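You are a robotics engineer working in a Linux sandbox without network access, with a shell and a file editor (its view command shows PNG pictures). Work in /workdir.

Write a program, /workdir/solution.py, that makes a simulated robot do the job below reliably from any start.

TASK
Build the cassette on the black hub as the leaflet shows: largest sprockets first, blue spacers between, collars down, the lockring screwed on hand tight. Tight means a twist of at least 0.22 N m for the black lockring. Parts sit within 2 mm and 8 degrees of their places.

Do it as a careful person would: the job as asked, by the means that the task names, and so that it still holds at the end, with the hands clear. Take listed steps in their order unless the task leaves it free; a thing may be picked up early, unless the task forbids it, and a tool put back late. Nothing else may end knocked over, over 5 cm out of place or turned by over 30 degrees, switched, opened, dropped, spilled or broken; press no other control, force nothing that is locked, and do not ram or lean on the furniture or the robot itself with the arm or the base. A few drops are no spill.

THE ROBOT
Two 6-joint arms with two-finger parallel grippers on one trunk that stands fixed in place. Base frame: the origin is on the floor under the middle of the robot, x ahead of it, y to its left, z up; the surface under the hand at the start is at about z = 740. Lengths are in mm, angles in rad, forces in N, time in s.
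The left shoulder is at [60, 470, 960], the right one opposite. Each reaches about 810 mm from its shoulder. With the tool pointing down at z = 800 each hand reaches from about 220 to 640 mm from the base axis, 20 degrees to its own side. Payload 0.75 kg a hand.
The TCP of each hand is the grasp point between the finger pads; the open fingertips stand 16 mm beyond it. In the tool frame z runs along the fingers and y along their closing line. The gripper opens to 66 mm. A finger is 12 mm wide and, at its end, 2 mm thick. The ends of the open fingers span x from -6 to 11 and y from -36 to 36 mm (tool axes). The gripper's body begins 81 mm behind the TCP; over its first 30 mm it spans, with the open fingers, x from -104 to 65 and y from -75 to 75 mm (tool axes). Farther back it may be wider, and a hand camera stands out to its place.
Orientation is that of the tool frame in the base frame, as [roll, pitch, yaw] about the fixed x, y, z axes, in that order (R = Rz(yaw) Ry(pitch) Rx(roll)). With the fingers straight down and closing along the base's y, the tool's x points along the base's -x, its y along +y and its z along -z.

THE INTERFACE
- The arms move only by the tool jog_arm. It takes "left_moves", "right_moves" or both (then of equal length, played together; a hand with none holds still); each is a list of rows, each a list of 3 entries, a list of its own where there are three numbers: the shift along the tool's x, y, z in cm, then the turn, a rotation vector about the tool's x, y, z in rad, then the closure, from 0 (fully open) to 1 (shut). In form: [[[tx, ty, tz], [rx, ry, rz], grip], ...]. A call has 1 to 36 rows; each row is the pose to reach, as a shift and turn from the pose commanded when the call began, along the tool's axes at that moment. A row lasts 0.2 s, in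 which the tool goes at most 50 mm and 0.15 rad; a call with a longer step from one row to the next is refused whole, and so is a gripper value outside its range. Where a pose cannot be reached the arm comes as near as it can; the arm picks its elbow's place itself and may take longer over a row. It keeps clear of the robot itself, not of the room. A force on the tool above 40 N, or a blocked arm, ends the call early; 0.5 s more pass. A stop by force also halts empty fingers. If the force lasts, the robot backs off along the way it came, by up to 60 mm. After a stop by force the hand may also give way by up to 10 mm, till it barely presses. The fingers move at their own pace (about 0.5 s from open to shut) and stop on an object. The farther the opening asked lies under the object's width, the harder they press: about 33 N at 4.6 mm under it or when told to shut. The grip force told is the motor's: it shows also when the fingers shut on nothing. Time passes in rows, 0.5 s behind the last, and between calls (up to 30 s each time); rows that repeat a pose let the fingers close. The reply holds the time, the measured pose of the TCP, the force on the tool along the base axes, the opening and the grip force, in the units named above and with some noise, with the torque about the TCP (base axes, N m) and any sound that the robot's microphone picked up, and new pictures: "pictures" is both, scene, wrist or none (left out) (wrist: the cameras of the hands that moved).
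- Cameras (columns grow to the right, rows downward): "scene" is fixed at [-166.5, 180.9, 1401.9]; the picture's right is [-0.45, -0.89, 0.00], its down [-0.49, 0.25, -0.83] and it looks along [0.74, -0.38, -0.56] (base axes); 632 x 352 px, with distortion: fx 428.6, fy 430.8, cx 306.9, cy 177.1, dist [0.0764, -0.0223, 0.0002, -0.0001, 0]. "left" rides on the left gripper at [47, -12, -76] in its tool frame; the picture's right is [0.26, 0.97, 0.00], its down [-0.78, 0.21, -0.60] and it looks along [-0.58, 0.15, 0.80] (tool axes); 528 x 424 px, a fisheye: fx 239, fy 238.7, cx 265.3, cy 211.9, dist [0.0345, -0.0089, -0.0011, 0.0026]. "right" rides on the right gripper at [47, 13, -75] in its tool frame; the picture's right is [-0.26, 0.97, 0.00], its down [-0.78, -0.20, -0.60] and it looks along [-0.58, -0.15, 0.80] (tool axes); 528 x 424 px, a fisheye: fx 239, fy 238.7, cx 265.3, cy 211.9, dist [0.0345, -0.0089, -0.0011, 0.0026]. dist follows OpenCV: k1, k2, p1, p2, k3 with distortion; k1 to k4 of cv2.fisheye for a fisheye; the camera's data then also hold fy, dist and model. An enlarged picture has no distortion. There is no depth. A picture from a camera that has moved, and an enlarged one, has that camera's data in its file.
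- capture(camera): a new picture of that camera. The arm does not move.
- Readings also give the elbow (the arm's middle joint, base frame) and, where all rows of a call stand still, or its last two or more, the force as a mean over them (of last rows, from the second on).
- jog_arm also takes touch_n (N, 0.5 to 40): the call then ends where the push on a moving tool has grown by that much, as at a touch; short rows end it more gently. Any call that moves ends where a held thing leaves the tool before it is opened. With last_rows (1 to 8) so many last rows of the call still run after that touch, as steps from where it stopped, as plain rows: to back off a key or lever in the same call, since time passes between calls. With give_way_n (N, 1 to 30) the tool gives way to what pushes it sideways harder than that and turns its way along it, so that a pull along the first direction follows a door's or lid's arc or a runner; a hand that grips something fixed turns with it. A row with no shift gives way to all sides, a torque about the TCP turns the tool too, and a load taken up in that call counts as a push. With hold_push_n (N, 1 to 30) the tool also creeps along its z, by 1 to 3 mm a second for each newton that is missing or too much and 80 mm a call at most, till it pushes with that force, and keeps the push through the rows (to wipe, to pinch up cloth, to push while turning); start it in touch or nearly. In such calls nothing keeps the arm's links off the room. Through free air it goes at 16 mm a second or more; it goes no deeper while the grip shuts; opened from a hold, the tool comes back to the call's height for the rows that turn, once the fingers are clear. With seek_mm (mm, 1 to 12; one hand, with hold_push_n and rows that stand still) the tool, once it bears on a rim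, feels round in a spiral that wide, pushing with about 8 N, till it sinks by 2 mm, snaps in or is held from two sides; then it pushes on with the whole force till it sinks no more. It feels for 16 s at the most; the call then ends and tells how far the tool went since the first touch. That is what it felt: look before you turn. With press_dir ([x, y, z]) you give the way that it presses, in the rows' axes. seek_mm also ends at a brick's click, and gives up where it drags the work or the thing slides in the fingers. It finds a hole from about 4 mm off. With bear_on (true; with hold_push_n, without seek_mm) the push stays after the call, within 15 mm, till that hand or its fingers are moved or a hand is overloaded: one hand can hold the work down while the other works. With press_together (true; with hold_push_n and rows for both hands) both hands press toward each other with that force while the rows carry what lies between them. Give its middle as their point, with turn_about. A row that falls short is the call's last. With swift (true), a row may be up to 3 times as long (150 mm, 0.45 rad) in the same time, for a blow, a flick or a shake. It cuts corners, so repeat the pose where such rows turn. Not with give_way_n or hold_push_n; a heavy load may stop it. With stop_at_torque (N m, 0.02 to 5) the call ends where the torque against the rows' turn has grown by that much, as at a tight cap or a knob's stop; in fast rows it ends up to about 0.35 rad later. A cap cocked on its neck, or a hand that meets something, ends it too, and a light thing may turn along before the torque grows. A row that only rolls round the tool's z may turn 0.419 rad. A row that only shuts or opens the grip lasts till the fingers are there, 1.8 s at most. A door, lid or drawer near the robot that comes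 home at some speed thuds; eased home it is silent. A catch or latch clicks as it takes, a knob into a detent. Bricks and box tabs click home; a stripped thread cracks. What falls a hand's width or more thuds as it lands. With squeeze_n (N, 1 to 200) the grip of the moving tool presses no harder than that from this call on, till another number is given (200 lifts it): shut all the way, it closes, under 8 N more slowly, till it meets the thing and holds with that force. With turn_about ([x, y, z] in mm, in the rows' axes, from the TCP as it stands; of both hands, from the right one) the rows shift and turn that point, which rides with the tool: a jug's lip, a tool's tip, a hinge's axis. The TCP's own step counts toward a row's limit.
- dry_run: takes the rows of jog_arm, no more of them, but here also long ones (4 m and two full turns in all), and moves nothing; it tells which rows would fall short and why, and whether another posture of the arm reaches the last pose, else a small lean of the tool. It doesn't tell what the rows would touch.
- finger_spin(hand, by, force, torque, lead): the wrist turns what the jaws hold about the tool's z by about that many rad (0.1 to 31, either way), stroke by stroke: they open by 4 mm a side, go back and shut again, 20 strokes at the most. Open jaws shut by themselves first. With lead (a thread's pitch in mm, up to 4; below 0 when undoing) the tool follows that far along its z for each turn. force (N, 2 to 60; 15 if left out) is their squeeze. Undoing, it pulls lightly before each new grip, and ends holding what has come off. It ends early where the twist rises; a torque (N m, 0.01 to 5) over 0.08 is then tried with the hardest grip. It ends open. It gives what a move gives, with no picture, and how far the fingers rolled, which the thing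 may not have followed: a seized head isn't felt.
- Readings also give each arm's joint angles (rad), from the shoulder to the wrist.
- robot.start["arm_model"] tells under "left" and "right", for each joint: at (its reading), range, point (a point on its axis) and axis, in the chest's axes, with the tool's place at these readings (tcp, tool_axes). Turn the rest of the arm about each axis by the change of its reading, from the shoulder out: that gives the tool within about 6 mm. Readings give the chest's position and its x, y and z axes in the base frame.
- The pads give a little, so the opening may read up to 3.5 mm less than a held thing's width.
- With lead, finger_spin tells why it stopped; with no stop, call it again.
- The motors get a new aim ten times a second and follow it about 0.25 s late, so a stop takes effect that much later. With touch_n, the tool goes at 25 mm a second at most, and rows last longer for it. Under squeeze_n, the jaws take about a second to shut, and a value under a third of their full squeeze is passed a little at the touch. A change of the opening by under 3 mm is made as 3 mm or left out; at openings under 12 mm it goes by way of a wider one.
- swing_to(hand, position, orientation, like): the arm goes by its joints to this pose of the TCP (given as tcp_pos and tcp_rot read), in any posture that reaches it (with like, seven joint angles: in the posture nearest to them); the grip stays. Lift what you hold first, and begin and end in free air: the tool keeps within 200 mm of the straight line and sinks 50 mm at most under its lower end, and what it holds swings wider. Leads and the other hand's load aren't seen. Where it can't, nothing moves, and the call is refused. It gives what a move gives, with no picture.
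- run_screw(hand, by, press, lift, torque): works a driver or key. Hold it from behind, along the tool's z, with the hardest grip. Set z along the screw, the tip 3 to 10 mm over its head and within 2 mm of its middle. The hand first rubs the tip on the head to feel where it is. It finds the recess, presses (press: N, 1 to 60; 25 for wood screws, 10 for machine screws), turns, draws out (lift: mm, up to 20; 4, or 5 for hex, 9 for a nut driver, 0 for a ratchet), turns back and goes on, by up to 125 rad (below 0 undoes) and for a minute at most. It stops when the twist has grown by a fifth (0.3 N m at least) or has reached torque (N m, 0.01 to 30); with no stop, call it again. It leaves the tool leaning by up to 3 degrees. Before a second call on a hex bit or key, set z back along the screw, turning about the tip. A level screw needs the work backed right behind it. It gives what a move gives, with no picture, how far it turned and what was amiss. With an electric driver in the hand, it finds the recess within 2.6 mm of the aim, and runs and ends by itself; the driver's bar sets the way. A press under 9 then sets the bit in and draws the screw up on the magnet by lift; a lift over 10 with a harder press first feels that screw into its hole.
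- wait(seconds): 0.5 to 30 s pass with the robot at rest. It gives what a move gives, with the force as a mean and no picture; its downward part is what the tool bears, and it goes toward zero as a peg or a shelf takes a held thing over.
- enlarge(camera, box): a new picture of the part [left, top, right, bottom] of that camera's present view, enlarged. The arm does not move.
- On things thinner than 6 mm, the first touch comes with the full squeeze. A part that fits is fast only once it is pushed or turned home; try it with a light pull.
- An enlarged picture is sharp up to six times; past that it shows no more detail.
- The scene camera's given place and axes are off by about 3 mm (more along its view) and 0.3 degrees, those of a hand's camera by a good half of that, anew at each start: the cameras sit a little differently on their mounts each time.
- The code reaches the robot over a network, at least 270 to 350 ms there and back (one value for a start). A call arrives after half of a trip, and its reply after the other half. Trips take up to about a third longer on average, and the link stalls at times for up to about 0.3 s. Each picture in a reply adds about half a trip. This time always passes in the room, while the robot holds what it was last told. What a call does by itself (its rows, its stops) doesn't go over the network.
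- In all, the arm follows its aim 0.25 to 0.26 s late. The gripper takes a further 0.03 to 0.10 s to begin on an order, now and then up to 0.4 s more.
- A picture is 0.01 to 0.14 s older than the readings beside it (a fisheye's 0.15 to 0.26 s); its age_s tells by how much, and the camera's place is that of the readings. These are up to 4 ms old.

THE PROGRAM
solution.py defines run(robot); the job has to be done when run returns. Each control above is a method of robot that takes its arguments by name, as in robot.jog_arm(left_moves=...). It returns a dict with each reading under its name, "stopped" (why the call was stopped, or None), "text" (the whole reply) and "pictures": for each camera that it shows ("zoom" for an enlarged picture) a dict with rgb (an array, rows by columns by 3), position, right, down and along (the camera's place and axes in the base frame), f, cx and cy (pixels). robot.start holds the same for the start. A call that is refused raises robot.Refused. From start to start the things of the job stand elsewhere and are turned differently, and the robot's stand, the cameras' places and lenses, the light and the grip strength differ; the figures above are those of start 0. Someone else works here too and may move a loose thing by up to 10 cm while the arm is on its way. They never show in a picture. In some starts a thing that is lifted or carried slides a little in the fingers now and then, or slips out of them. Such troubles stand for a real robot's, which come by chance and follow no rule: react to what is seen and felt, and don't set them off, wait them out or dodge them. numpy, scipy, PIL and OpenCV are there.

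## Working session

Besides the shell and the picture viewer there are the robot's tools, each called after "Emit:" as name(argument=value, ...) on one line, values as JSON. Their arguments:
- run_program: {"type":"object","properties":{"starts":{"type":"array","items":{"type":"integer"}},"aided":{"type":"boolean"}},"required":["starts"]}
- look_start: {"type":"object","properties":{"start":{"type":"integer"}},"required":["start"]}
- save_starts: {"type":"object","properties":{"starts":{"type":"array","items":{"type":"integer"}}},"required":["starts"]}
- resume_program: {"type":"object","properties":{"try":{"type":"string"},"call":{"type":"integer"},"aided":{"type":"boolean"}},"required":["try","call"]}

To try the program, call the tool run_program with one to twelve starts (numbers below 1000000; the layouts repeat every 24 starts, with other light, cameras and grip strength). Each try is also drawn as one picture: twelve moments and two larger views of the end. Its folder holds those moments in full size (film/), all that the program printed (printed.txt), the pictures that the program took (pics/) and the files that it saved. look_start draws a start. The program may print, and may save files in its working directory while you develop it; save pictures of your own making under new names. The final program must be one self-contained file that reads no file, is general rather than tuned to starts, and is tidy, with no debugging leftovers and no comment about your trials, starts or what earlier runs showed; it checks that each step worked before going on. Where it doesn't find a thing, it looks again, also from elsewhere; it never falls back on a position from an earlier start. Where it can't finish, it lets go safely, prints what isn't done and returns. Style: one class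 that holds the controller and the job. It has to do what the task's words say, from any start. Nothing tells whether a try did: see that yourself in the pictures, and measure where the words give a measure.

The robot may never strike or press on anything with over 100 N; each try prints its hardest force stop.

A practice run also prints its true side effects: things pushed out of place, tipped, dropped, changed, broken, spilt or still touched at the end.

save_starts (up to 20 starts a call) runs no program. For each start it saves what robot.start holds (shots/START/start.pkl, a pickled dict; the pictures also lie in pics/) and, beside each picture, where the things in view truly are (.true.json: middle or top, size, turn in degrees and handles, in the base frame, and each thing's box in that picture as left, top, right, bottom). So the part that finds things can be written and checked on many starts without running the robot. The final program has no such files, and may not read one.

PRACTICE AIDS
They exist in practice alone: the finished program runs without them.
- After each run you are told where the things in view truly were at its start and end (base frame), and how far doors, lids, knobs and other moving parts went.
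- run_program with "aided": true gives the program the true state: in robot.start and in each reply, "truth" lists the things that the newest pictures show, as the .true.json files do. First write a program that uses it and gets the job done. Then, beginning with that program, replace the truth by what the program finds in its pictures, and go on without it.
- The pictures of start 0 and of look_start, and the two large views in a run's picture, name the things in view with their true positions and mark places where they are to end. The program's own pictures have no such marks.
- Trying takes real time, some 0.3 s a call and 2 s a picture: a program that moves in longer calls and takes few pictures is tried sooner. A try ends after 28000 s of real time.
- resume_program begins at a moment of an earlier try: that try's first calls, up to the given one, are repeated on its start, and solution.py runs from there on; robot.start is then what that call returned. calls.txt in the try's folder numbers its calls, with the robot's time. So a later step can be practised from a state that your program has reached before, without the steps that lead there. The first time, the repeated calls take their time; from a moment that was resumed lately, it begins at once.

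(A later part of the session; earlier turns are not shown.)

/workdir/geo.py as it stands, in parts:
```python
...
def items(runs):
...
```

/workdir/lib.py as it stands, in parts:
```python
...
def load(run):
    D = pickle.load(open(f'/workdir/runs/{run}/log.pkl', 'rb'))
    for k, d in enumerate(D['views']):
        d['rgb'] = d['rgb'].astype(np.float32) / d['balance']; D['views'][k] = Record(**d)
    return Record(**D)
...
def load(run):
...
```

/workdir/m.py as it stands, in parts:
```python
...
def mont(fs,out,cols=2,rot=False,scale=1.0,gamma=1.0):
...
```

```bash
cd /workdir && cat dv.py show.py calls.py | head -120; python3 dv.py 031_start3 | cut -c1-190 | head -330
```

```text
import sys,re
lines=open(f'/workdir/runs/{sys.argv[1]}/dev.txt').read().split('\n')
skip=sys.argv[2].split(',') if len(sys.argv)>2 else ['settled','pressed','off ','held','lowered','spot','survey','brought']
n=0
for l in lines:
    s=l.strip()
    if s.startswith('spot'): n+=1
    if s.startswith('spot') and float(s.split()[-1])>0.28 or not any(s.startswith(k) or s.startswith('## '+k) for k in skip):
        print((f'({n}) ' if n else '')+re.sub(r' +',' ',l)[:200]); n=0
from lib import *
import sys
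P={p.name:p for p in cassette_parts()}
def prep(v):
    c=getattr(v,'covers',[]); mask_fingers(v,[c for h in SIDE for c in finger_corners(v.tools[h],v.open[h])]); v.covers=c or []; return v
def outline_of(v,part,T):
    side=1 if (v.T[:3,3]-T[:3,3])@T[:3,2]>0 else -1
    return np.vstack(part_outlines(part.kind,part.teeth,side))
def picture(v,size=440,label='',marks=True):
    im=bgr(v.rgb,0.6,0.65); s=size/max(im.shape); im=cv2.resize(im,None,fx=s,fy=s,interpolation=cv2.INTER_AREA if s<1 else cv2.INTER_CUBIC)
    if v.hand in SIDE: prep(v)
    if marks and getattr(v,'fit',None) is not None and v.part:
        v.covers=[]
        dots(im,project(v,carry(v.fit,in_sight(v,outline_of(v,P[v.part],v.fit),v.fit)[:,0])),(0,255,0),s,0.7)
    if marks and getattr(v,'hub',None) is not None:
        dots(im,project(v,carry(v.hub,in_sight(v,np.vstack(hub_outlines()),v.hub)[:,0])),(255,255,0),s,0.5)
    cv2.putText(im,f'{label} {v.call} {v.hand} {getattr(v,"tag","")}',(4,14),0,0.5,(0,255,255)); return im
if __name__=='__main__':
    ims=[]; size=440; marks=True
    for a in sys.argv[1:]:
        if a.isdigit(): size=int(a); continue
        if a=='plain': marks=False; continue
        r,_,sel=a.partition(':'); D=load(r)
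        V=[v for v in D.views if not sel or any(int(x.split('-')[0])<=v.call<=int(x.split('-')[-1]) if x[0].isdigit() else getattr(v,'tag','')==x for x in sel.split(','))]
        ims+=[picture(v,size,r[:3],marks) for v in V]
    print(len(ims)); m.mont(ims[-16:],'v/m.png',min(1800//size,len(ims)))
from lib import *
import sys
D=load(sys.argv[1]); a,b=map(int,sys.argv[2:4])
for n,(name,k,r) in enumerate(D.log,1):
    if a<=n<=b:
        h=k.get('hand') or k.get('camera') or ('left' if 'left_moves' in k else 'right')
        rows=k.get(h+'_moves')
        s=f'{n} {name} {h} rows={len(rows) if rows else 0}'
        if h+'_tcp_pos' in r: s+=f" t={r['t']} pos={r[h+'_tcp_pos']} open={r[h+'_opening']} F={r[h+'_ft_force']} q={np.round(np.delete(r[h+'_joint angles'],2)/DEG,1)} {r.get('stopped') or ''} {r.get('heard') or ''}"
        print(s)
hub [ 507.65 -108.03 897.32] [-0.55 0.06 0.32] [ 0. 0. -0.01] 0.77
 grasp left face True 0.0 1.0 0.47 0.33 0.36
 close [-0.47 -1.07 0.49] [ -1.27 0.61 -120. ] 0.56
 take left face True 0.0 1.0 0.46 0.33
 gripped 10.0 33.1 [-0.85 -0.01 0.2 ] [0.7, -1.0, 0.8]
## drop sprocket cluster early [518.03 39.28 867.37]
TROUBLE the sprocket cluster left the fingers
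(22)  spot [490. 30. 745.] [519.25 41.91 812.65] [ 0.07 -1. 0.02] 0.48
 confirm [520.24 41.9 811.9 ] [ 0.07 -1. 0.02] 0.49
 grasp left face True 0.0 1.0 0.49 0.33 0.36
 close [-0.97 0.68 0.59] [ 0.21 -0.2 119.93] 0.54
 take left face True 0.0 1.0 0.49 0.33
 gripped 10.0 33.0 [-0.75 0. 0.58] [-2.5, 6.0, -0.1]
 wide 0.54
 seat [ 0.01 -0.24 0.06] [ 0.08 0.05 -0.03] 0.55 hub [ 0.51 -0.39 -0.49] 0.7
## done sprocket cluster call 111 t 283.5 real 290
 grasp right rim True 0.0 1.0 0.86 0.78 0.91
 close [-0.56 0.58 -0.42] [-0.04 0.08 0. ] 0.63
 take right rim True 0.0 1.0 0.86 0.78
 gripped 40.4 32.7 [-0.31 -0.3 0.37] [0.6, 1.1, 0.6]
## drop first spacer early [ 429.26 -289.04 818.64]
TROUBLE the first spacer left the fingers
(1)  spot [ 428.02 -289.3 745. ] [ 429.71 -289.99 763.67] [0.01 0.01 1. ] 0.73
 confirm [ 429.96 -289.42 762.74] [ 0. -0. 1.] 0.57
 grasp right rim True 0.0 1.0 0.86 0.78 0.91
 close [0.28 0.37 0.26] [ 0.21 0.07 -0. ] 0.62
 take right rim True 0.0 1.0 0.86 0.78
 gripped 40.4 33.2 [-0.11 -0.39 -0.62] [1.6, 0.8, -0.3]
 seat [0.58 0.21 1.67] [-0.41 -0.14 0. ] 0.37 hub [-0.48 -0.17 -0.73] 0.77
## done first spacer call 158 t 375.0 real 382
 grasp left face True 0.0 1.0 0.68 0.33 0.38
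 close [-0.63 -2.14 -1.18] [-0.12 0.08 2.6 ] 0.56
 take left face True 0.0 1.0 0.7 0.33
 gripped 0.7 33.1 [ 0.71 -0.12 0.6 ] [-2.4, 3.5, -0.2]
## drop 21-tooth sprocket high [515.47 116.09 891.93]
call 169 heard thud
TROUBLE the 21-tooth sprocket left the fingers
(1)  spot [513.63 115.26 745. ] [514.97 127.26 777.19] [ 0.04 -0.57 0.82] 0.55
 confirm [513.99 126.52 777.54] [ 0.05 -0.57 0.82] 0.67
 grasp left wall False 0.0 0.08 0.45 None 0.0
 close [ 0.8 -0.3 -0.15] [ -0.03 -0.17 -120. ] 0.65
 take left wall False 0.0 0.08 0.45 None
 gripped 26.2 33.1 [-0.53 0.29 -1.51] [-1.6, 1.6, 2.1]
call 192 jog_arm t 448.6 STOP stopped in row 5 (left hand): the held thing left the tool; the commanded pose is now the measured one [] [539.3, 134.9, 820.7] [299.3, -420.2, 1080.4]
TROUBLE the 21-tooth sprocket left the fingers
(1)  spot [514.34 126.92 745. ] [511.06 124.7 777.11] [ 0.05 -0.61 0.79] 0.59
 confirm [509.88 123.67 777.09] [ 0.05 -0.61 0.79] 0.6
 grasp left face True 0.0 1.0 0.08 0.3 0.09
 close [-0.59 -0.34 -0.53] [ 0.12 0.04 120.25] 0.66
 take left face True 0.0 1.0 0.23 0.32
 gripped 1.0 32.9 [ 0.09 -1.2 -1.11] [0.2, -1.6, 0.8]
 wide 0.62
 seat [0.13 0.22 0.09] [-0.05 -0.04 -0.06] 0.46 hub [ 0.44 -0.51 -0.4 ] 0.74
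## done 21-tooth sprocket call 236 t 551.6 real 524
 grasp right rim True 0.0 1.0 0.73 0.78 0.84
 close [-0.13 -0.6 -0.71] [-0.06 0.07 -0. ] 0.59
 take right rim True 0.0 1.0 0.73 0.78
 gripped 40.4 33.4 [ 0.24 -0.26 -0.37] [3.5, 0.9, -1.2]
## drop second spacer high [ 556.81 -258.63 874.68]
call 251 heard thud
TROUBLE the second spacer left the fingers
(1)  spot [ 555.47 -258.88 745. ] [ 555.86 -258.54 749.21] [0.27 0.16 0.95] 0.55
 confirm [ 556.64 -259.58 746.09] [0.26 0.15 0.95] 0.52
 grasp right rim True 0.0 1.0 0.35 0.78 0.41
 close [ 1.33 0.38 -0.11] [ 0.23 -0.42 0. ] 0.66
 take right rim True 0.0 1.0 0.35 0.78
 gripped 40.6 33.3 [-0.44 -0.39 -0.21] [11.7, 5.8, 0.3]
 seat [-0.02 0.96 1.94] [ 1.62 -0.46 0. ] 0.37 hub [-0.44 -0.31 -0.96] 0.73
## done second spacer call 290 t 653.6 real 618
 grasp left face True 0.0 1.0 0.26 0.33 0.28
 close [-0.52 0.41 1.21] [-0.16 -0.01 2.55] 0.6
 take left face True 0.0 1.0 0.25 0.33
 gripped 0.6 33.4 [-0.83 -0.3 0.26] [3.5, -7.0, 0.2]
## drop 19-tooth sprocket early [519.72 1.73 838.31]
TROUBLE the 19-tooth sprocket left the fingers
(1)  spot [518.34 1.86 745. ] [521.28 -39.94 780.04] [-0.3 0.39 0.87] 0.31
 route lacks right 5.21 3 [320.91 21.69]
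 confirm [522.69 -37.56 780.18] [-0.21 0.29 0.93] 0.1
 route lacks right 5.06 3 [ 21.31 320.08]
(2)  spot [518.34 -68.14 745. ] [521.87 -41.02 775.23] [0.01 0.13 0.99] 0.68
 confirm [522.02 -41.14 772.29] [0.01 0.13 0.99] 0.67
 grasp left wall False 2.5 0.04 0.29 None 0.0
 close [1.21 0.09 1.62] [-0.35 -0.01 -0.11] 0.69
 take left wall False 2.5 0.06 0.22 None
 gripped 20.5 33.0 [-1.08 0.83 -0.76] [-1.5, 3.3, 1.0]
call 351 jog_arm t 804.6 STOP stopped in row 4 (left hand): the held thing left the tool; the commanded pose is now the measured one [] [540.2, -18.6, 802.8] [299.6, -420.4, 1079.1]
TROUBLE the 19-tooth sprocket left the fingers
(44)  spot [521.56 -40.1 745. ] [518.07 -48.28 765.01] [0.01 0.39 0.92] 0.6
 confirm [518.75 -48.48 764.98] [0.01 0.39 0.92] 0.74
TROUBLE there is no room to grip the 19-tooth sprocket
(44)  spot [518.75 -48.48 745. ] [518.08 -47.99 765.05] [0.01 0.39 0.92] 0.59
 confirm [518.93 -48.49 764.79] [0.01 0.39 0.92] 0.75
TROUBLE there is no room to grip the 19-tooth sprocket
(44)  spot [518.93 -48.49 745. ] [517.92 -48.08 764.92] [0.01 0.39 0.92] 0.58
 confirm [518.58 -48.56 764.89] [0.01 0.39 0.92] 0.74
TROUBLE there is no room to grip the 19-tooth sprocket
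## GAVE UP 19-tooth sprocket there is no room to grip the 19-tooth sprocket lost
 grasp right rim True 0.0 1.0 0.82 0.78 0.9
 close [ 0.46 0.17 -0.7 ] [-0.1 -0.02 -0. ] 0.61
 take right rim True 0.0 1.0 0.81 0.78
 gripped 40.4 32.7 [0.77 0.69 0.35] [0.2, -0.6, 2.0]
## drop third spacer early [ 508.3 -438.28 798.57]
TROUBLE the third spacer left the fingers
(1)  spot [ 505.71 -436.73 745. ] [ 506.86 -437.01 759.26] [-0.33 0.2 0.92] 0.7
 confirm [ 507.45 -437.59 758.09] [-0.32 0.19 0.93] 0.62
 grasp right rim True 0.0 1.0 0.68 0.78 0.79
 close [0.31 0.33 0.36] [-0.01 -0.13 -0. ] 0.62
 take right rim True 0.0 1.0 0.68 0.78
 gripped 40.4 32.2 [-1.9 0.41 0.72] [0.8, 0.2, 0.1]
 wide 0.37
 seat [-0.07 -0.2 1. ] [-0.22 -1.12 0. ] 0.49 hub [-0.21 -0.04 -0.98] 0.74
## done third spacer call 586 t 1220.1 real 1203
 grasp left face True 0.0 1.0 0.78 0.32 0.37
 close [-0.32 -0.68 0.53] [ 1.15 -0.06 2.44] 0.52
 take left face True 0.0 1.0 0.77 0.32
 gripped 0.6 32.5 [ 0.56 -0.34 0.04] [-2.9, 2.9, 0.8]
## drop 17-tooth sprocket early [507.05 159.2 834.44]
TROUBLE the 17-tooth sprocket left the fingers
(1)  spot [506.33 158.91 745. ] [501.86 205.78 747.73] [-0.01 0.18 0.98] 0.77
 confirm [501.66 205.67 747.46] [-0.01 0.18 0.98] 0.66
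 grasp left wall False 0.0 0.4 0.57 None 0.02
 close [ 1.13 -0.82 -0.64] [-0.1 -0.01 0.04] 0.64
 take left wall False 0.0 0.4 0.57 None
 gripped 18.0 33.4 [ 0.07 -0.23 -0.47] [0.5, -0.1, 1.2]
 meeting right face True 1.0 0.9 None 0.2 [ 61.3 38.22 55.56 0.19 82.24 141.3 ]
 close [-0.81 2.6 -0.16] [ 0.02 0.1 -0.13] 0.68
 take right face True 0.0 1.0 0.9 None
 gripped 1.0 33.3 [-0.13 -0.22 -0.18] [2.1, 1.0, 0.4]
 meeting left face True 1.0 0.68 0.31 0.38 [ 77.11 17.34 102.86 -67.37 45.55 82.68]
 close [ 1.75 -0.17 0.41] [ 0. 0.29 -0.22] 0.53
 take left face True 0.0 1.0 0.67 0.31
 gripped 1.0 32.4 [ 0.29 -0.05 -0.24] [1.9, -1.5, 0.1]
 wide 0.57
 wide 0.39
 seat [ 0.06 0.36 -0.05] [-0.04 0.03 0.18] 0.48 hub [ 0.29 -0.19 -0.25] 0.73
## done 17-tooth sprocket call 679 t 1432.0 real 1426
 grasp left face True 0.0 1.0 0.51 0.32 0.36
 close [0.22 1.28 1.78] [ 3.43 1.02 119.16] 0.34
 take left face True 0.0 1.0 0.45 0.32
 gripped 1.0 33.3 [-1.08 0.55 -0.5 ] [-1.5, 2.9, 0.4]
## drop 15-tooth sprocket early [513.67 78.76 818.81]
TROUBLE the 15-tooth sprocket left the fingers
(43)  spot [512.6 79.96 745. ] [514.48 80.46 781.4 ] [ 0.05 -1. -0.02] 0.39
 confirm [512.89 80.2 788.63] [-0.11 0.99 0.11] 0.11
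(22)  spot [560. 100. 745.] [513.83 79.65 782.51] [ 0.06 -1. -0.02] 0.4
 confirm [514.83 82.31 782.53] [-0.15 0.97 0.19] 0.15
(84)  spot [512.6 79.96 745. ] [515.38 81.7 781.36] [ 0.05 -1. -0.01] 0.53
 confirm [513.93 78.27 779.79] [ 0.03 -1. -0.01] 0.25
(63)  spot [490. 100. 745.] [514.64 81.82 780.95] [ 0.06 -1. -0.01] 0.45
 confirm [516.02 77.11 779.9 ] [ 0.12 -0.99 0.08] 0.18
(211) call 1173 jog_arm t 2328.3 STOP stopped in row 10 (left hand): the force on the tool passed its limit at 40 N (the readings are from after the stop); the commanded pose is now the meas
TROUBLE stopped in row 10 (left hand): the force on the tool passed its limit at 40 N (the readings are from after the stop); the commanded pose is now the measured one
(65)  spot [560. 100. 745.] [514.37 79.88 781.8 ] [ 0.05 -1. -0.02] 0.38
 confirm [515.65 82.66 783.58] [ 0.12 -0.99 -0. ] 0.22
(84)  spot [512.6 79.96 745. ] [515.27 78.13 778.4 ] [ 0.01 -1. 0.02] 0.31
 confirm [517.79 82.8 782.54] [ 0.14 -0.99 -0.1 ] 0.13
(2)  spot [512.6 9.96 745. ] [515.74 81.57 781.49] [ 0.05 -1. -0.01] 0.39
 confirm [512.66 75.73 777.87] [-0. -1. 0.03] 0.19
(61)  spot [490. 100. 745.] [514.8 81.5 780.82] [ 0.06 -1. -0.01] 0.46
 confirm [514.83 81.15 781.2 ] [ 0.05 -1. -0.01] 0.55
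 grasp left face True 0.0 1.0 0.54 0.32 0.36
 close [-0.02 0.67 1.54] [ -0.16 -0.31 119.76] 0.54
 take left face True 0.0 1.0 0.54 0.32
 gripped 0.6 33.0 [ 0.63 0.09 -0.96] [1.5, -1.9, -0.3]
 wide 0.54
 wide 0.32
 seat [-0.03 -0.11 5.55] [ 0.95 7.83 -0.15] 0.66 hub [ 0.41 -0.52 -0.19] 0.66
 seat [0.22 0.04 7.63] [-1.59 1.14 0.3 ] 0.25 hub [ 0.68 -0.8 -0.68] 0.63
 seat [-0.36 0.09 -0.09] [-0.1 -0.05 0.07] 0.52 hub [-0.04 -0.23 -0.74] 0.74
## done 15-tooth sprocket call 1468 t 2888.0 real 3328
 grasp right rim True 0.0 1.0 0.76 0.78 0.88
 close [ 0.36 -1.25 -0.73] [-0.05 0.04 -0.13] 0.74
 take right rim True 0.0 1.0 0.77 0.78
 gripped 34.6 33.2 [0.34 0.35 0.74] [-3.7, -2.2, 1.4]
## drop 13-tooth sprocket early [ 498.74 -251.98 801.91]
TROUBLE the 13-tooth sprocket left the fingers
(4)  spot [ 497.96 -181.85 745. ] [ 519.33 -220.8 752.01] [0.35 0.31 0.88] 0.66
 confirm [ 519.85 -221.7 751.33] [0.35 0.31 0.88] 0.73
 grasp right rim True 0.0 0.2 0.61 0.67 0.14
 close [-0.88 -0.68 -0.14] [0.18 0.16 0.06] 0.76
 take right rim True 0.0 0.2 0.62 0.67
 gripped 54.1 33.0 [-0.33 0.53 0.88] [5.7, 2.5, 2.3]
 wide 0.72
 seat [-0.38 0.03 0.13] [ 0.09 0.09 -0.1 ] 0.6 hub [-0.38 -1.01 -1.15] 0.72
## done 13-tooth sprocket call 1553 t 3027.6 real 3474
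 grasp right rim True 0.0 1.0 0.82 0.78 0.91
 close [ -0.46 1.72 -16.52] [ 0.01 -0.03 -161.83] 0.1
 close [ 0.67 1.99 -14.93] [ 0.01 -0.02 -63.91] 0.09
slab board [-5.9 4.02 0.02]
 grasp right rim True 0.0 1.0 0.83 0.78 0.91
 close [ -8.72 2.7 -12.86] [ -0.01 -0.02 -64.35] 0.09
 close [ 2.88 6.61 -20.3 ] [-0.01 0.01 33.72] 0.08
TROUBLE the 11-tooth sprocket is not in its place
(1)  spot [ 463.74 -361.59 745. ] [ 473.36 -358.37 761.27] [0.43 0.23 0.87] 0.61
 confirm [ 473.22 -358.72 761.08] [0.43 0.23 0.87] 0.71
 grasp right rim True 0.0 1.0 0.69 0.77 0.8
 close [-0.43 0.63 0.04] [ 0.08 -0.14 -0.03] 0.71
 take right rim True 0.0 1.0 0.69 0.77
 gripped 45.8 33.3 [0.54 0.17 1.43] [2.1, -0.8, 3.2]
## drop 11-tooth sprocket high [ 487.31 -322.21 836.6 ]
TROUBLE the 11-tooth sprocket left the fingers
(1)  spot [ 481.78 -319.9 745. ] [ 482.04 -323.57 751.39] [ 0. -0.02 1. ] 0.59
 confirm [ 481.53 -324.2 751.28] [ 0. -0. 1.] 0.65
 grasp right rim True 2.5 0.5 0.75 0.74 0.42
 close [ 0.03 -0.59 -0.03] [-0.08 0. 0.08] 0.7
 take right rim True 2.5 0.5 0.73 0.74
 gripped 46.2 32.9 [-2.12 -0.88 -2.39] [3.4, -0.3, 6.0]
 wide 0.74
 seat [-0.38 -0.05 0.06] [-0.01 0.02 0.14] 0.55 hub [-0.4 -0.41 -0.86] 0.71
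## done 11-tooth sprocket call 1667 t 3216.9 real 3668
 grasp right rim True 0.0 1.0 0.74 0.78 0.86
 close [ 2.17 2.94 -1.51] [-0.03 -0.05 -0. ] 0.67
 take right rim True 0.0 1.0 0.72 0.78
 gripped 37.4 33.6 [ 0.17 -0.12 0.68] [-1.5, 0.0, 0.9]
## drop lockring high [ 582.98 -324.89 817.4 ]
TROUBLE the lockring left the fingers
(1)  spot [ 576.18 -322.57 745. ] [ 613.04 -307.29 743.06] [-0.17 -0.08 0.98] 0.43
 confirm [ 612.64 -305.85 740.52] [-0.13 0.06 0.99] 0.28
(4)  spot [ 646.18 -322.57 745. ] [ 616.11 -305.61 738.5 ] [-0.33 -0.22 0.92] 0.42
 confirm [ 614.46 -306.73 738.73] [-0.22 0.12 0.97] 0.23
(17)  spot [ 560. -300. 745.] [ 602.21 -307.55 764.28] [ 0.16 -0.37 0.92] 0.33
 confirm [ 607.54 -312.67 759.46] [ 0.07 -0.25 0.97] 0.24
(2)  spot [ 630. -300. 745.] [ 616.33 -306.94 742.26] [-0.79 -0.16 0.59] 0.44
 confirm [ 616.87 -303.87 739.72] [-0.02 0.01 -1. ] 0.4
TROUBLE there is no room to grip the lockring
(1)  spot [ 616.87 -303.87 745. ] [ 614.7 -307.47 739.15] [-0.11 -0.08 0.99] 0.49
 confirm [ 611.55 -305.89 742.07] [ 0.16 -0.08 0.98] 0.2
(21)  spot [ 630. -300. 745.] [ 616.56 -306.92 738.2 ] [-0.39 -0.16 0.91] 0.51
 confirm [ 614.83 -307.57 738.7 ] [-0.13 0.07 0.99] 0.37
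TROUBLE there is no room to grip the lockring
(1)  spot [ 614.83 -307.57 745. ] [ 613.75 -308.24 741.52] [-0.1 -0.11 0.99] 0.5
 confirm [ 614.34 -306.85 738.46] [ 0.05 -0.01 1. ] 0.3
(8)  spot [ 684.83 -237.57 745. ] [ 713.4 -232.71 759.41] [ 0.3 -0.65 0.7 ] 0.29
TROUBLE there is no room to grip the lockring
(1)  spot [ 713.4 -232.71 745. ] [ 714.66 -243.24 743.64] [-0.95 0.2 0.26] 0.3
TROUBLE there is no room to grip the lockring
## GAVE UP lockring there is no room to grip the lockring lost
## end call 1780 t 3410.1 real 3855
```

```bash
cd /workdir && cat lib.py | head -60; python3 - <<'E'
from lib import *
D=load('031_start3')
for v in D.views:
    if getattr(v,'tag','')=='confirm': print(v.call,v.hand,v.part,np.round(v.T[:3,3]),np.round(v.T[:3,2],2))
E
python3 calls.py 031_start3 1166 1176; ls runs/031_start3 | head -30
```

```text
import pickle, numpy as np, cv2, m
from core import *
np.set_printoptions(linewidth=200, suppress=True, precision=2)
def load(run):
    D = pickle.load(open(f'/workdir/runs/{run}/log.pkl', 'rb'))
    for k, d in enumerate(D['views']):
        d['rgb'] = d['rgb'].astype(np.float32) / d['balance']; D['views'][k] = Record(**d)
    return Record(**D)
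def bgr(rgb, gain=0.55, gamma=0.8):
    return np.ascontiguousarray((255 * np.clip(rgb * gain, 0, 1) ** gamma).astype('u1')[..., ::-1])
def grid(im, half, step, every=10):
    for v in np.arange(-(half // every) * every, half + 1, every):
        p = int(round((v + half) / step)); c = (0, 255, 0) if v == 0 else (0, 200, 200) if v % (5 * every) == 0 else (90, 90, 0)
        o = im.copy(); cv2.line(o, (p, 0), (p, im.shape[0]), c, 1); cv2.line(o, (0, p), (im.shape[1], p), c, 1); im = cv2.addWeighted(o, 0.5, im, 0.5, 0)
    return im
def dots(im, px, c=(0, 255, 0), s=1.0, r=1):
    for p in px:
        if np.all(np.abs(p) < 5000): cv2.circle(im, tuple(int(round(v)) for v in ((p + 0.5) * s - 0.5) * 16), int(r * 16), c, -1, cv2.LINE_AA, 4)
    return im
_load=load
def load(run):
    import glob, json
    D=_load(run)
    if any(len(v.centre)==3 for v in D.views):
        Z=[json.load(open(f)) for f in sorted(glob.glob(f'/workdir/runs/{run}/pics/*_zoom.json'))]
        V=[v for v in D.views if v.fisheye is None]; assert len(Z)==len(V),(len(Z),len(V))
        for v,z in zip(V,Z):
            z=z.get('camera',z) if isinstance(z.get('camera'),dict) else z
            assert abs(z['f']-v.focal[0])<0.2
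            if len(v.centre)==3: v.c=v.centre; v.centre=np.array([z['cx'],z['cy']])
    return D
81 left sprocket cluster [585. 158. 931.] [-0.63 -0.67 -0.39]
130 right first spacer [ 480. -208.  912.] [-0.27 -0.76 -0.59]
177 left 21-tooth sprocket [431.  79. 927.] [ 0.64  0.5  -0.58]
200 left 21-tooth sprocket [485.  81. 949.] [ 0.    0.58 -0.82]
259 right second spacer [ 581. -307.  918.] [-0.36 -0.06 -0.93]
314 right 19-tooth sprocket [ 403. -107.  898.] [ 0.34  0.61 -0.71]
327 right 19-tooth sprocket [421. -41. 923.] [ 0.33  0.32 -0.89]
408 right 19-tooth sprocket [399.  16. 883.] [ 0.3  -0.48 -0.82]
462 right 19-tooth sprocket [400.  17. 882.] [ 0.3  -0.48 -0.82]
516 right 19-tooth sprocket [400.  16. 882.] [ 0.3  -0.48 -0.82]
544 right third spacer [ 505. -492.  926.] [-0.16 -0.06 -0.99]
604 left 17-tooth sprocket [419. 254. 896.] [ 0.71 -0.41 -0.57]
748 left 15-tooth sprocket [514. 215. 899.] [-0.35 -0.6  -0.72]
775 left 15-tooth sprocket [513. 215. 900.] [-0.35 -0.6  -0.72]
870 left 15-tooth sprocket [582. 199. 900.] [-0.69 -0.45 -0.57]
942 left 15-tooth sprocket [451. 198. 899.] [ 0.54 -0.31 -0.79]
1247 left 15-tooth sprocket [514. 214. 900.] [-0.36 -0.6  -0.72]
1342 left 15-tooth sprocket [581. 194. 898.] [-0.63 -0.67 -0.39]
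1349 left 15-tooth sprocket [583. 197. 902.] [-0.63 -0.67 -0.4 ]
1419 left 15-tooth sprocket [450. 198. 899.] [ 0.54 -0.31 -0.78]
1501 right 13-tooth sprocket [ 543. -267.  916.] [-0.29 -0.11 -0.95]
1575 right 11-tooth sprocket [ 493. -400.  929.] [-0.19  0.59 -0.79]
1604 right 11-tooth sprocket [ 479. -420.  897.] [ 0.34  0.62 -0.71]
1697 right lockring [ 527. -257.  889.] [ 0.64 -0.49 -0.59]
1704 right lockring [ 528. -257.  883.] [ 0.64 -0.49 -0.59]
1725 right lockring [ 551. -393.  907.] [ 0.2   0.12 -0.97]
1730 right lockring [ 564. -394.  885.] [ 0.03  0.21 -0.98]
1736 right lockring [ 527. -258.  886.] [ 0.57 -0.55 -0.61]
1761 right lockring [ 587. -263.  904.] [-0.08 -0.54 -0.84]
1767 right lockring [ 526. -258.  887.] [ 0.64 -0.49 -0.59]
1166 enlarge left rows=0
1167 enlarge left rows=0
1168 enlarge left rows=0
1169 enlarge left rows=0
1170 enlarge left rows=0
1171 enlarge left rows=0
1172 enlarge left rows=0
1173 jog_arm left rows=15 t=2328.3 pos=[467.8, 265.9, 886.6] open=12.0 F=[8.0, -1.8, -0.8] q=[ 7.7 30.3 94.  50.7 72.6 67.8] stopped in row 10 (left hand): the force on the tool passed its limit at 40 N (the readings are from after the stop); the commanded pose is now the measured one 
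1174 swing_to left rows=0 t=2329.3 pos=[467.0, 266.2, 886.3] open=12.0 F=[-6.0, 0.8, -1.9] q=[ 7.7 30.3 94.1 50.5 72.7 67.7]  
1175 jog_arm left rows=3 t=2330.8 pos=[467.2, 266.2, 886.5] open=12.0 F=[-3.8, -0.5, -1.2] q=[ 7.7 30.3 94.  50.5 72.8 67.7]  
1176 jog_arm left rows=11 t=2333.9 pos=[459.9, 268.9, 895.7] open=12.0 F=[-3.1, -14.9, -11.3] q=[ 7.3 30.1 93.  49.8 77.  67.9]  
calls.txt
dev.txt
film
film.png
log.pkl
pics
printed.txt
solution.py
state_111.pkl
state_1434.pkl
state_146.pkl
state_1468.pkl
state_1527.pkl
state_1553.pkl
state_158.pkl
state_1640.pkl
state_1667.pkl
state_220.pkl
state_236.pkl
state_272.pkl
state_290.pkl
state_570.pkl
state_586.pkl
state_662.pkl
state_679.pkl
state_95.pkl
```

```bash
cd /workdir && python3 show.py 440 031_start3:748,870,942,1419,1697,1725,1730,1761,408,187-191,346-349
```

```text
9
```

View /workdir/v/m.png

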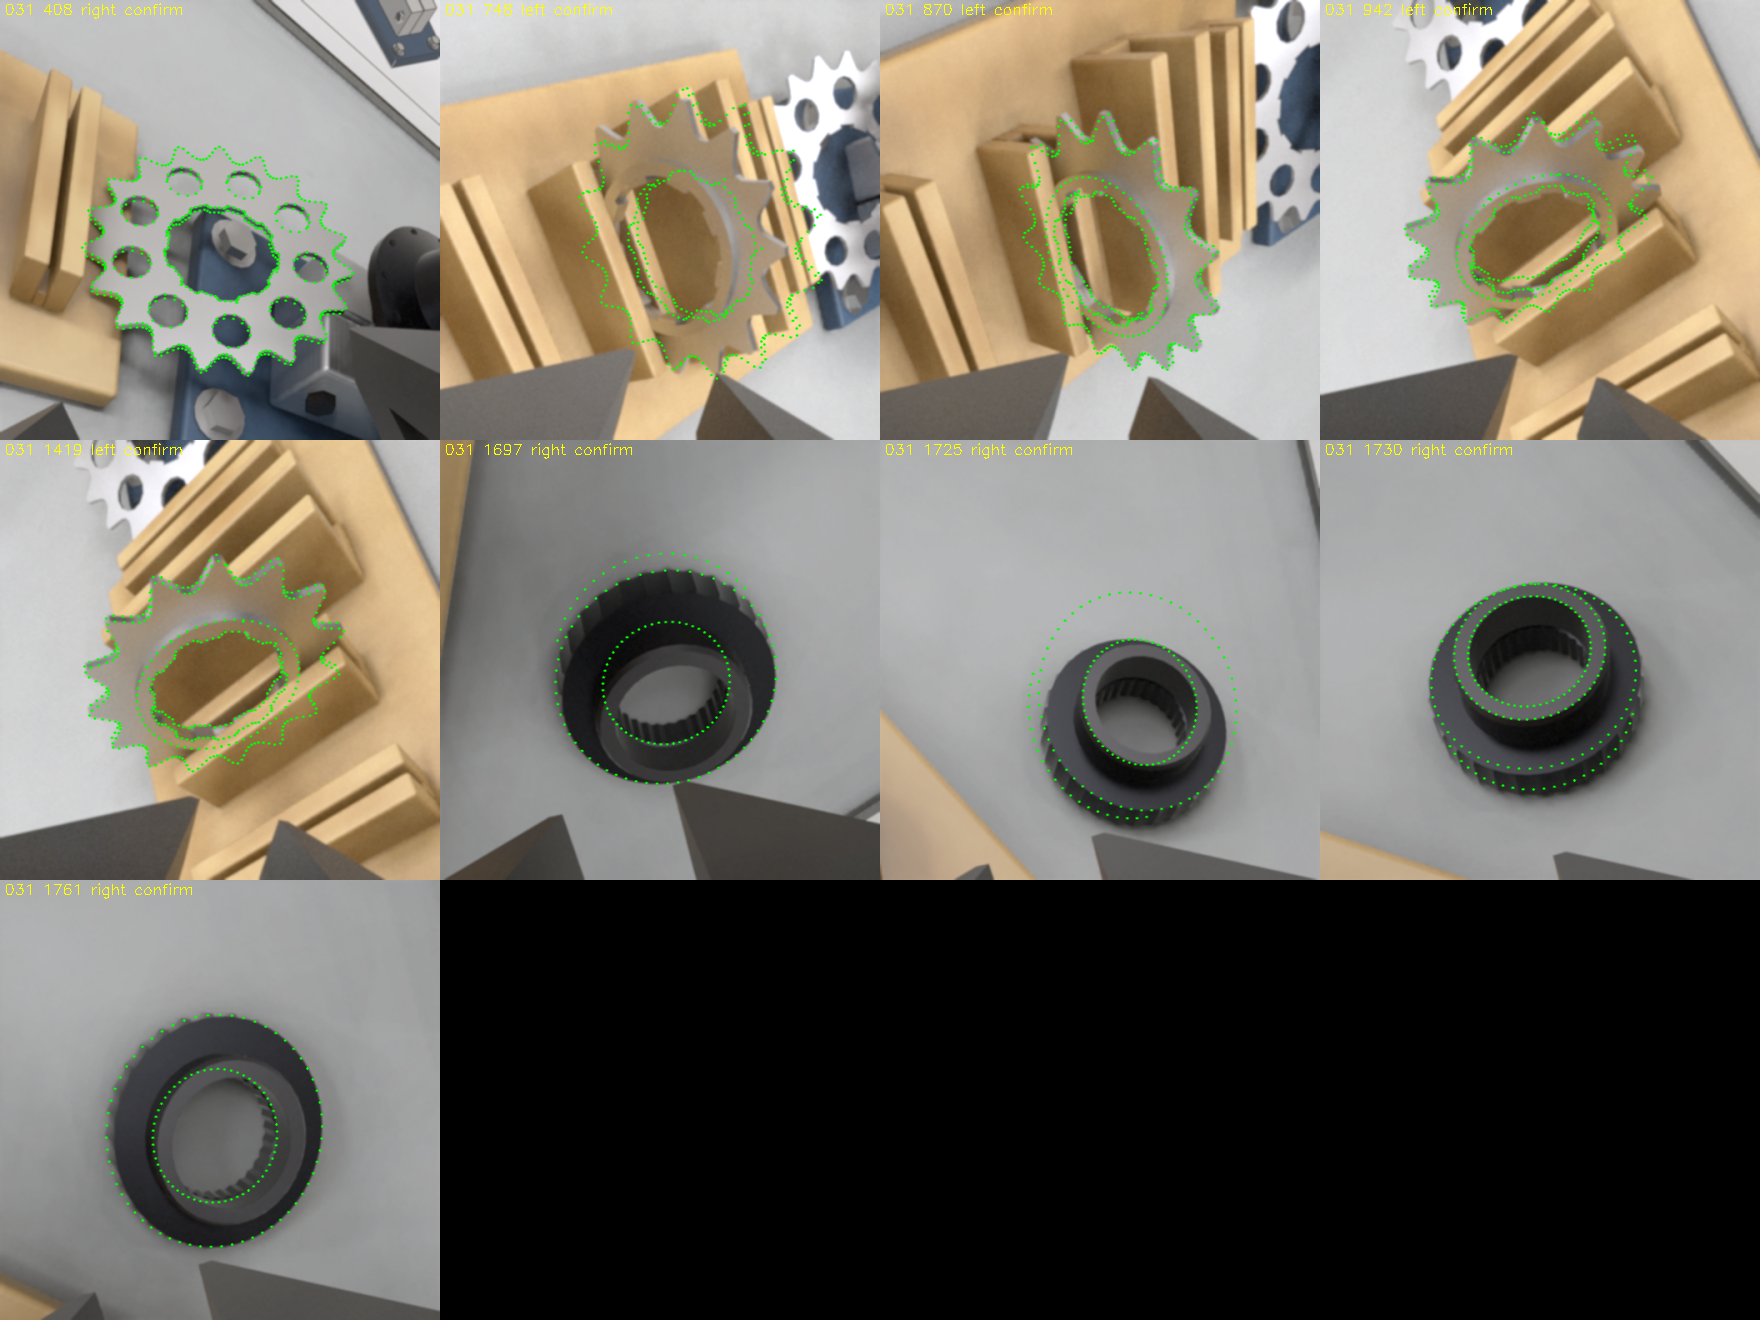

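View /workdir/runs/031_start3/film.png

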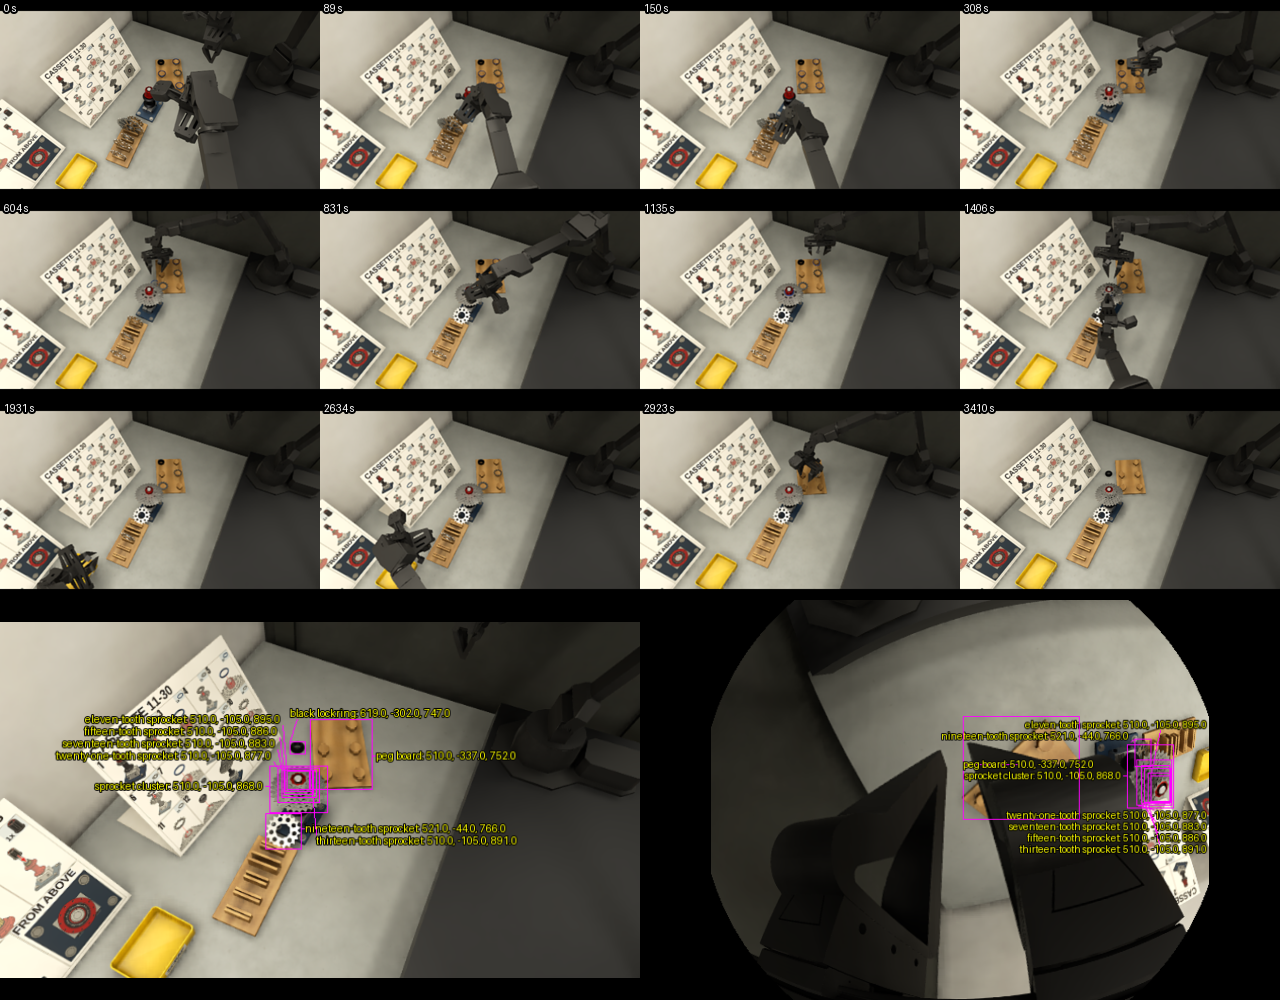

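```bash
cd /workdir && ls runs/031_start3/pics | grep -v zoom | grep png | head -20; ls runs/031_start3/film; python3 - <<'E'
import json,glob
seen={}
for f in glob.glob('shots/*/pics/*.true.json')+glob.glob('shots/*/*.true.json'):
    d=json.load(open(f))
    L=d if isinstance(d,list) else d.get('things',d)
    for t in L:
        n=t.get('name')
        seen.setdefault(n,[]).append(t)
for n,v in seen.items(): print(n,len(v),{k:x for k,x in v[0].items() if k not in('name','box')})
E
grep -l "left the" runs/0[0-2]*/dev.txt runs/0[0-2]*/printed.txt
```

```text
000_left.png
000_right.png
000_scene.png
006_right.png
009_right.png
013_right.png
017_right.png
021_right.png
024_right.png
030_left.png
033_left.png
037_left.png
041_left.png
044_left.png
1637_right.png
00_0s.png
01_89s.png
02_150s.png
03_308s.png
04_604s.png
05_831s.png
06_1135s.png
07_1406s.png
08_1931s.png
09_2634s.png
10_2923s.png
11_3410s.png
sprocket cluster 72 {'centre': [522.0, 44.0, 812.0], 'size': [124.0, 122.0, 10.0], 'yaw': 95.0, 'tilt': 91, 'foot_top_z': [750.0, 874.0]}
blue spacer 213 {'centre': [434.0, -287.0, 763.0], 'size': [42.0, 41.0, 3.0], 'yaw': -61.0, 'tilt': 0, 'foot_top_z': [762.0, 765.0]}
twenty-one-tooth sprocket 72 {'centre': [513.0, 124.0, 794.0], 'size': [88.0, 86.0, 2.0], 'yaw': 5.0, 'tilt': 90, 'foot_top_z': [748.0, 840.0]}
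nineteen-tooth sprocket 72 {'centre': [523.0, 5.0, 790.0], 'size': [80.0, 78.0, 2.0], 'yaw': 5.0, 'tilt': 90, 'foot_top_z': [748.0, 831.0]}
seventeen-tooth sprocket 72 {'centre': [510.0, 164.0, 786.0], 'size': [72.0, 70.0, 2.0], 'yaw': 5.0, 'tilt': 90, 'foot_top_z': [749.0, 823.0]}
fifteen-tooth sprocket 72 {'centre': [518.0, 85.0, 782.0], 'size': [63.0, 63.0, 4.0], 'yaw': -85.0, 'tilt': 89, 'foot_top_z': [750.0, 813.0]}
thirteen-tooth sprocket 72 {'centre': [507.0, -246.0, 764.0], 'size': [55.0, 55.0, 4.0], 'yaw': -61.0, 'tilt': 0, 'foot_top_z': [762.0, 766.0]}
eleven-tooth sprocket 72 {'centre': [475.0, -361.0, 764.0], 'size': [47.0, 47.0, 4.0], 'yaw': -61.0, 'tilt': 0, 'foot_top_z': [762.0, 766.0]}
black lockring 72 {'centre': [590.0, -394.0, 757.0], 'size': [39.0, 39.0, 14.0], 'yaw': -61.0, 'tilt': 0, 'foot_top_z': [750.0, 764.0]}
sprocket holder 69 {'centre': [518.0, 85.0, 759.0], 'size': [210.0, 100.0, 38.0], 'yaw': -85.0, 'tilt': 0, 'foot_top_z': [740.0, 778.0]}
peg board 48 {'centre': [500.0, -361.0, 752.0], 'size': [236.0, 144.0, 24.0], 'yaw': -127.0, 'tilt': 0, 'foot_top_z': [740.0, 764.0]}
yellow scrap tray 21 {'centre': [620.0, 290.0, 755.0], 'size': [130.0, 100.0, 30.0], 'yaw': -90.0, 'tilt': 0, 'foot_top_z': [740.0, 770.0]}
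tall red riser 3 {'centre': [460.0, 690.0, 750.0], 'size': [28.0, 84.0, 20.0], 'yaw': -90.0, 'tilt': 0, 'foot_top_z': [740.0, 760.0]}
black freehub body 3 {'centre': [500.0, 615.0, 760.0], 'size': [40.0, 40.0, 40.0], 'yaw': -90.0, 'tilt': 0, 'foot_top_z': [740.0, 780.0]}
white arm cup 3 {'centre': [465.0, 777.0, 750.0], 'size': [84.0, 90.0, 20.0], 'yaw': -90.0, 'tilt': 0, 'foot_top_z': [740.0, 759.0]}
new ratchet ring 3 {'centre': [470.0, 550.0, 744.0], 'size': [30.0, 30.0, 9.0], 'yaw': -90.0, 'tilt': 0, 'foot_top_z': [740.0, 749.0]}
short silver riser 3 {'centre': [580.0, 690.0, 745.0], 'size': [28.0, 84.0, 10.0], 'yaw': -90.0, 'tilt': 0, 'foot_top_z': [740.0, 750.0]}
cassette leaflet 3 {'centre': [750.0, -102.0, 873.0], 'size': [420.0, 193.0, 265.0], 'yaw': -82.0, 'tilt': 0, 'foot_top_z': [740.0, 1005.0]}
runs/016_start4/dev.txt
runs/027_start0/dev.txt
runs/028_start4/dev.txt
runs/027_start0/printed.txt
runs/028_start4/printed.txt
```

```bash
cd /workdir && python3 - <<'E'
import cv2,m
ims=[cv2.imread(f'runs/031_start3/pics/{n}.png') for n in ('000_left','030_left','033_left','037_left','041_left','044_left')]
m.mont(ims,'v/m.png',3)
E
for r in 016_start4 027_start0 028_start4; do echo == $r; grep -B4 -A3 "left the" runs/$r/dev.txt | cut -c1-200 | head -24; done; sed -n 1170,1176p runs/031_start3/calls.txt | cut -c1-300
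```

```text
== 016_start4
  settle right [1.284 0.026 2.283] [ 0.161 -0.14   0.124] [-0.126 -0.223 -0.128  0.107  0.175 -0.31 ] [ 0.029  0.14  -0.15  -0.054  0.202  0.04 ]
grip 40.3 33.0
lifted 40.3 [-1.228 -1.971 27.024]
goal [39.215 43.122 49.868 -1.322 78.286 -3.483] 5.65010949912142
call 109 jog_arm STOP stopped in row 14 (right hand): the held thing left the tool; the commanded pose is now the measured one []
route -3.0 2
  settle right [-0.733 -1.606 -2.498] [-0.466  0.169 -0.05 ] [ 0.012  0.003  0.427 -0.272 -0.004  0.079] [-0.034  0.029 -0.214 -0.     0.29  -0.115]
  settle right [ 0.355 -0.184 -0.663] [ 0.011 -0.08  -0.125] [-0.016 -0.012  0.157 -0.061 -0.215  0.114] [-0.028  0.03  -0.001 -0.136  0.288 -0.075]
== 027_start0
  close [ 0.29 -1.96 -8.87] [-1.32  1.19 40.64] 0.42
  grasp [0.23 0.29]
    settled 4 0.48 1.65
  gripped 0.6 32.9 [ 0.31 -0.37 -0.65]
call 159 jog_arm t 379.3 STOP stopped in row 11 (left hand): the held thing left the tool; the commanded pose is now the measured one [] [419.3, -7.3, 877.9] [300.9, -419.9, 1080.2]
TROUBLE the 19-tooth sprocket left the fingers
## end call 162 t 387.1 real 339
== 028_start4
  close [-0.86 -1.26 -0.67] [-0.03 -0.07 -0.01] 0.77
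  grasp [0.78 0.73]
    settled 1 0.59 0.59
  gripped 53.6 32.6 [-0.16 -0.67 -0.36]
call 294 jog_arm t 679.0 STOP stopped in row 6 (right hand): the held thing left the tool; the commanded pose is now the measured one [] [302.3, 420.6, 1080.2] [500.6, -222.9, 801.2]
TROUBLE the 13-tooth sprocket left the fingers
## end call 296 t 684.7 real 690
1170 2321.2 s enlarge
1171 2322.7 s enlarge
1172 2324.2 s enlarge
1173 2328.3 s jog_arm
1174 2329.3 s swing_to
1175 2330.8 s jog_arm
1176 2333.9 s jog_arm
```

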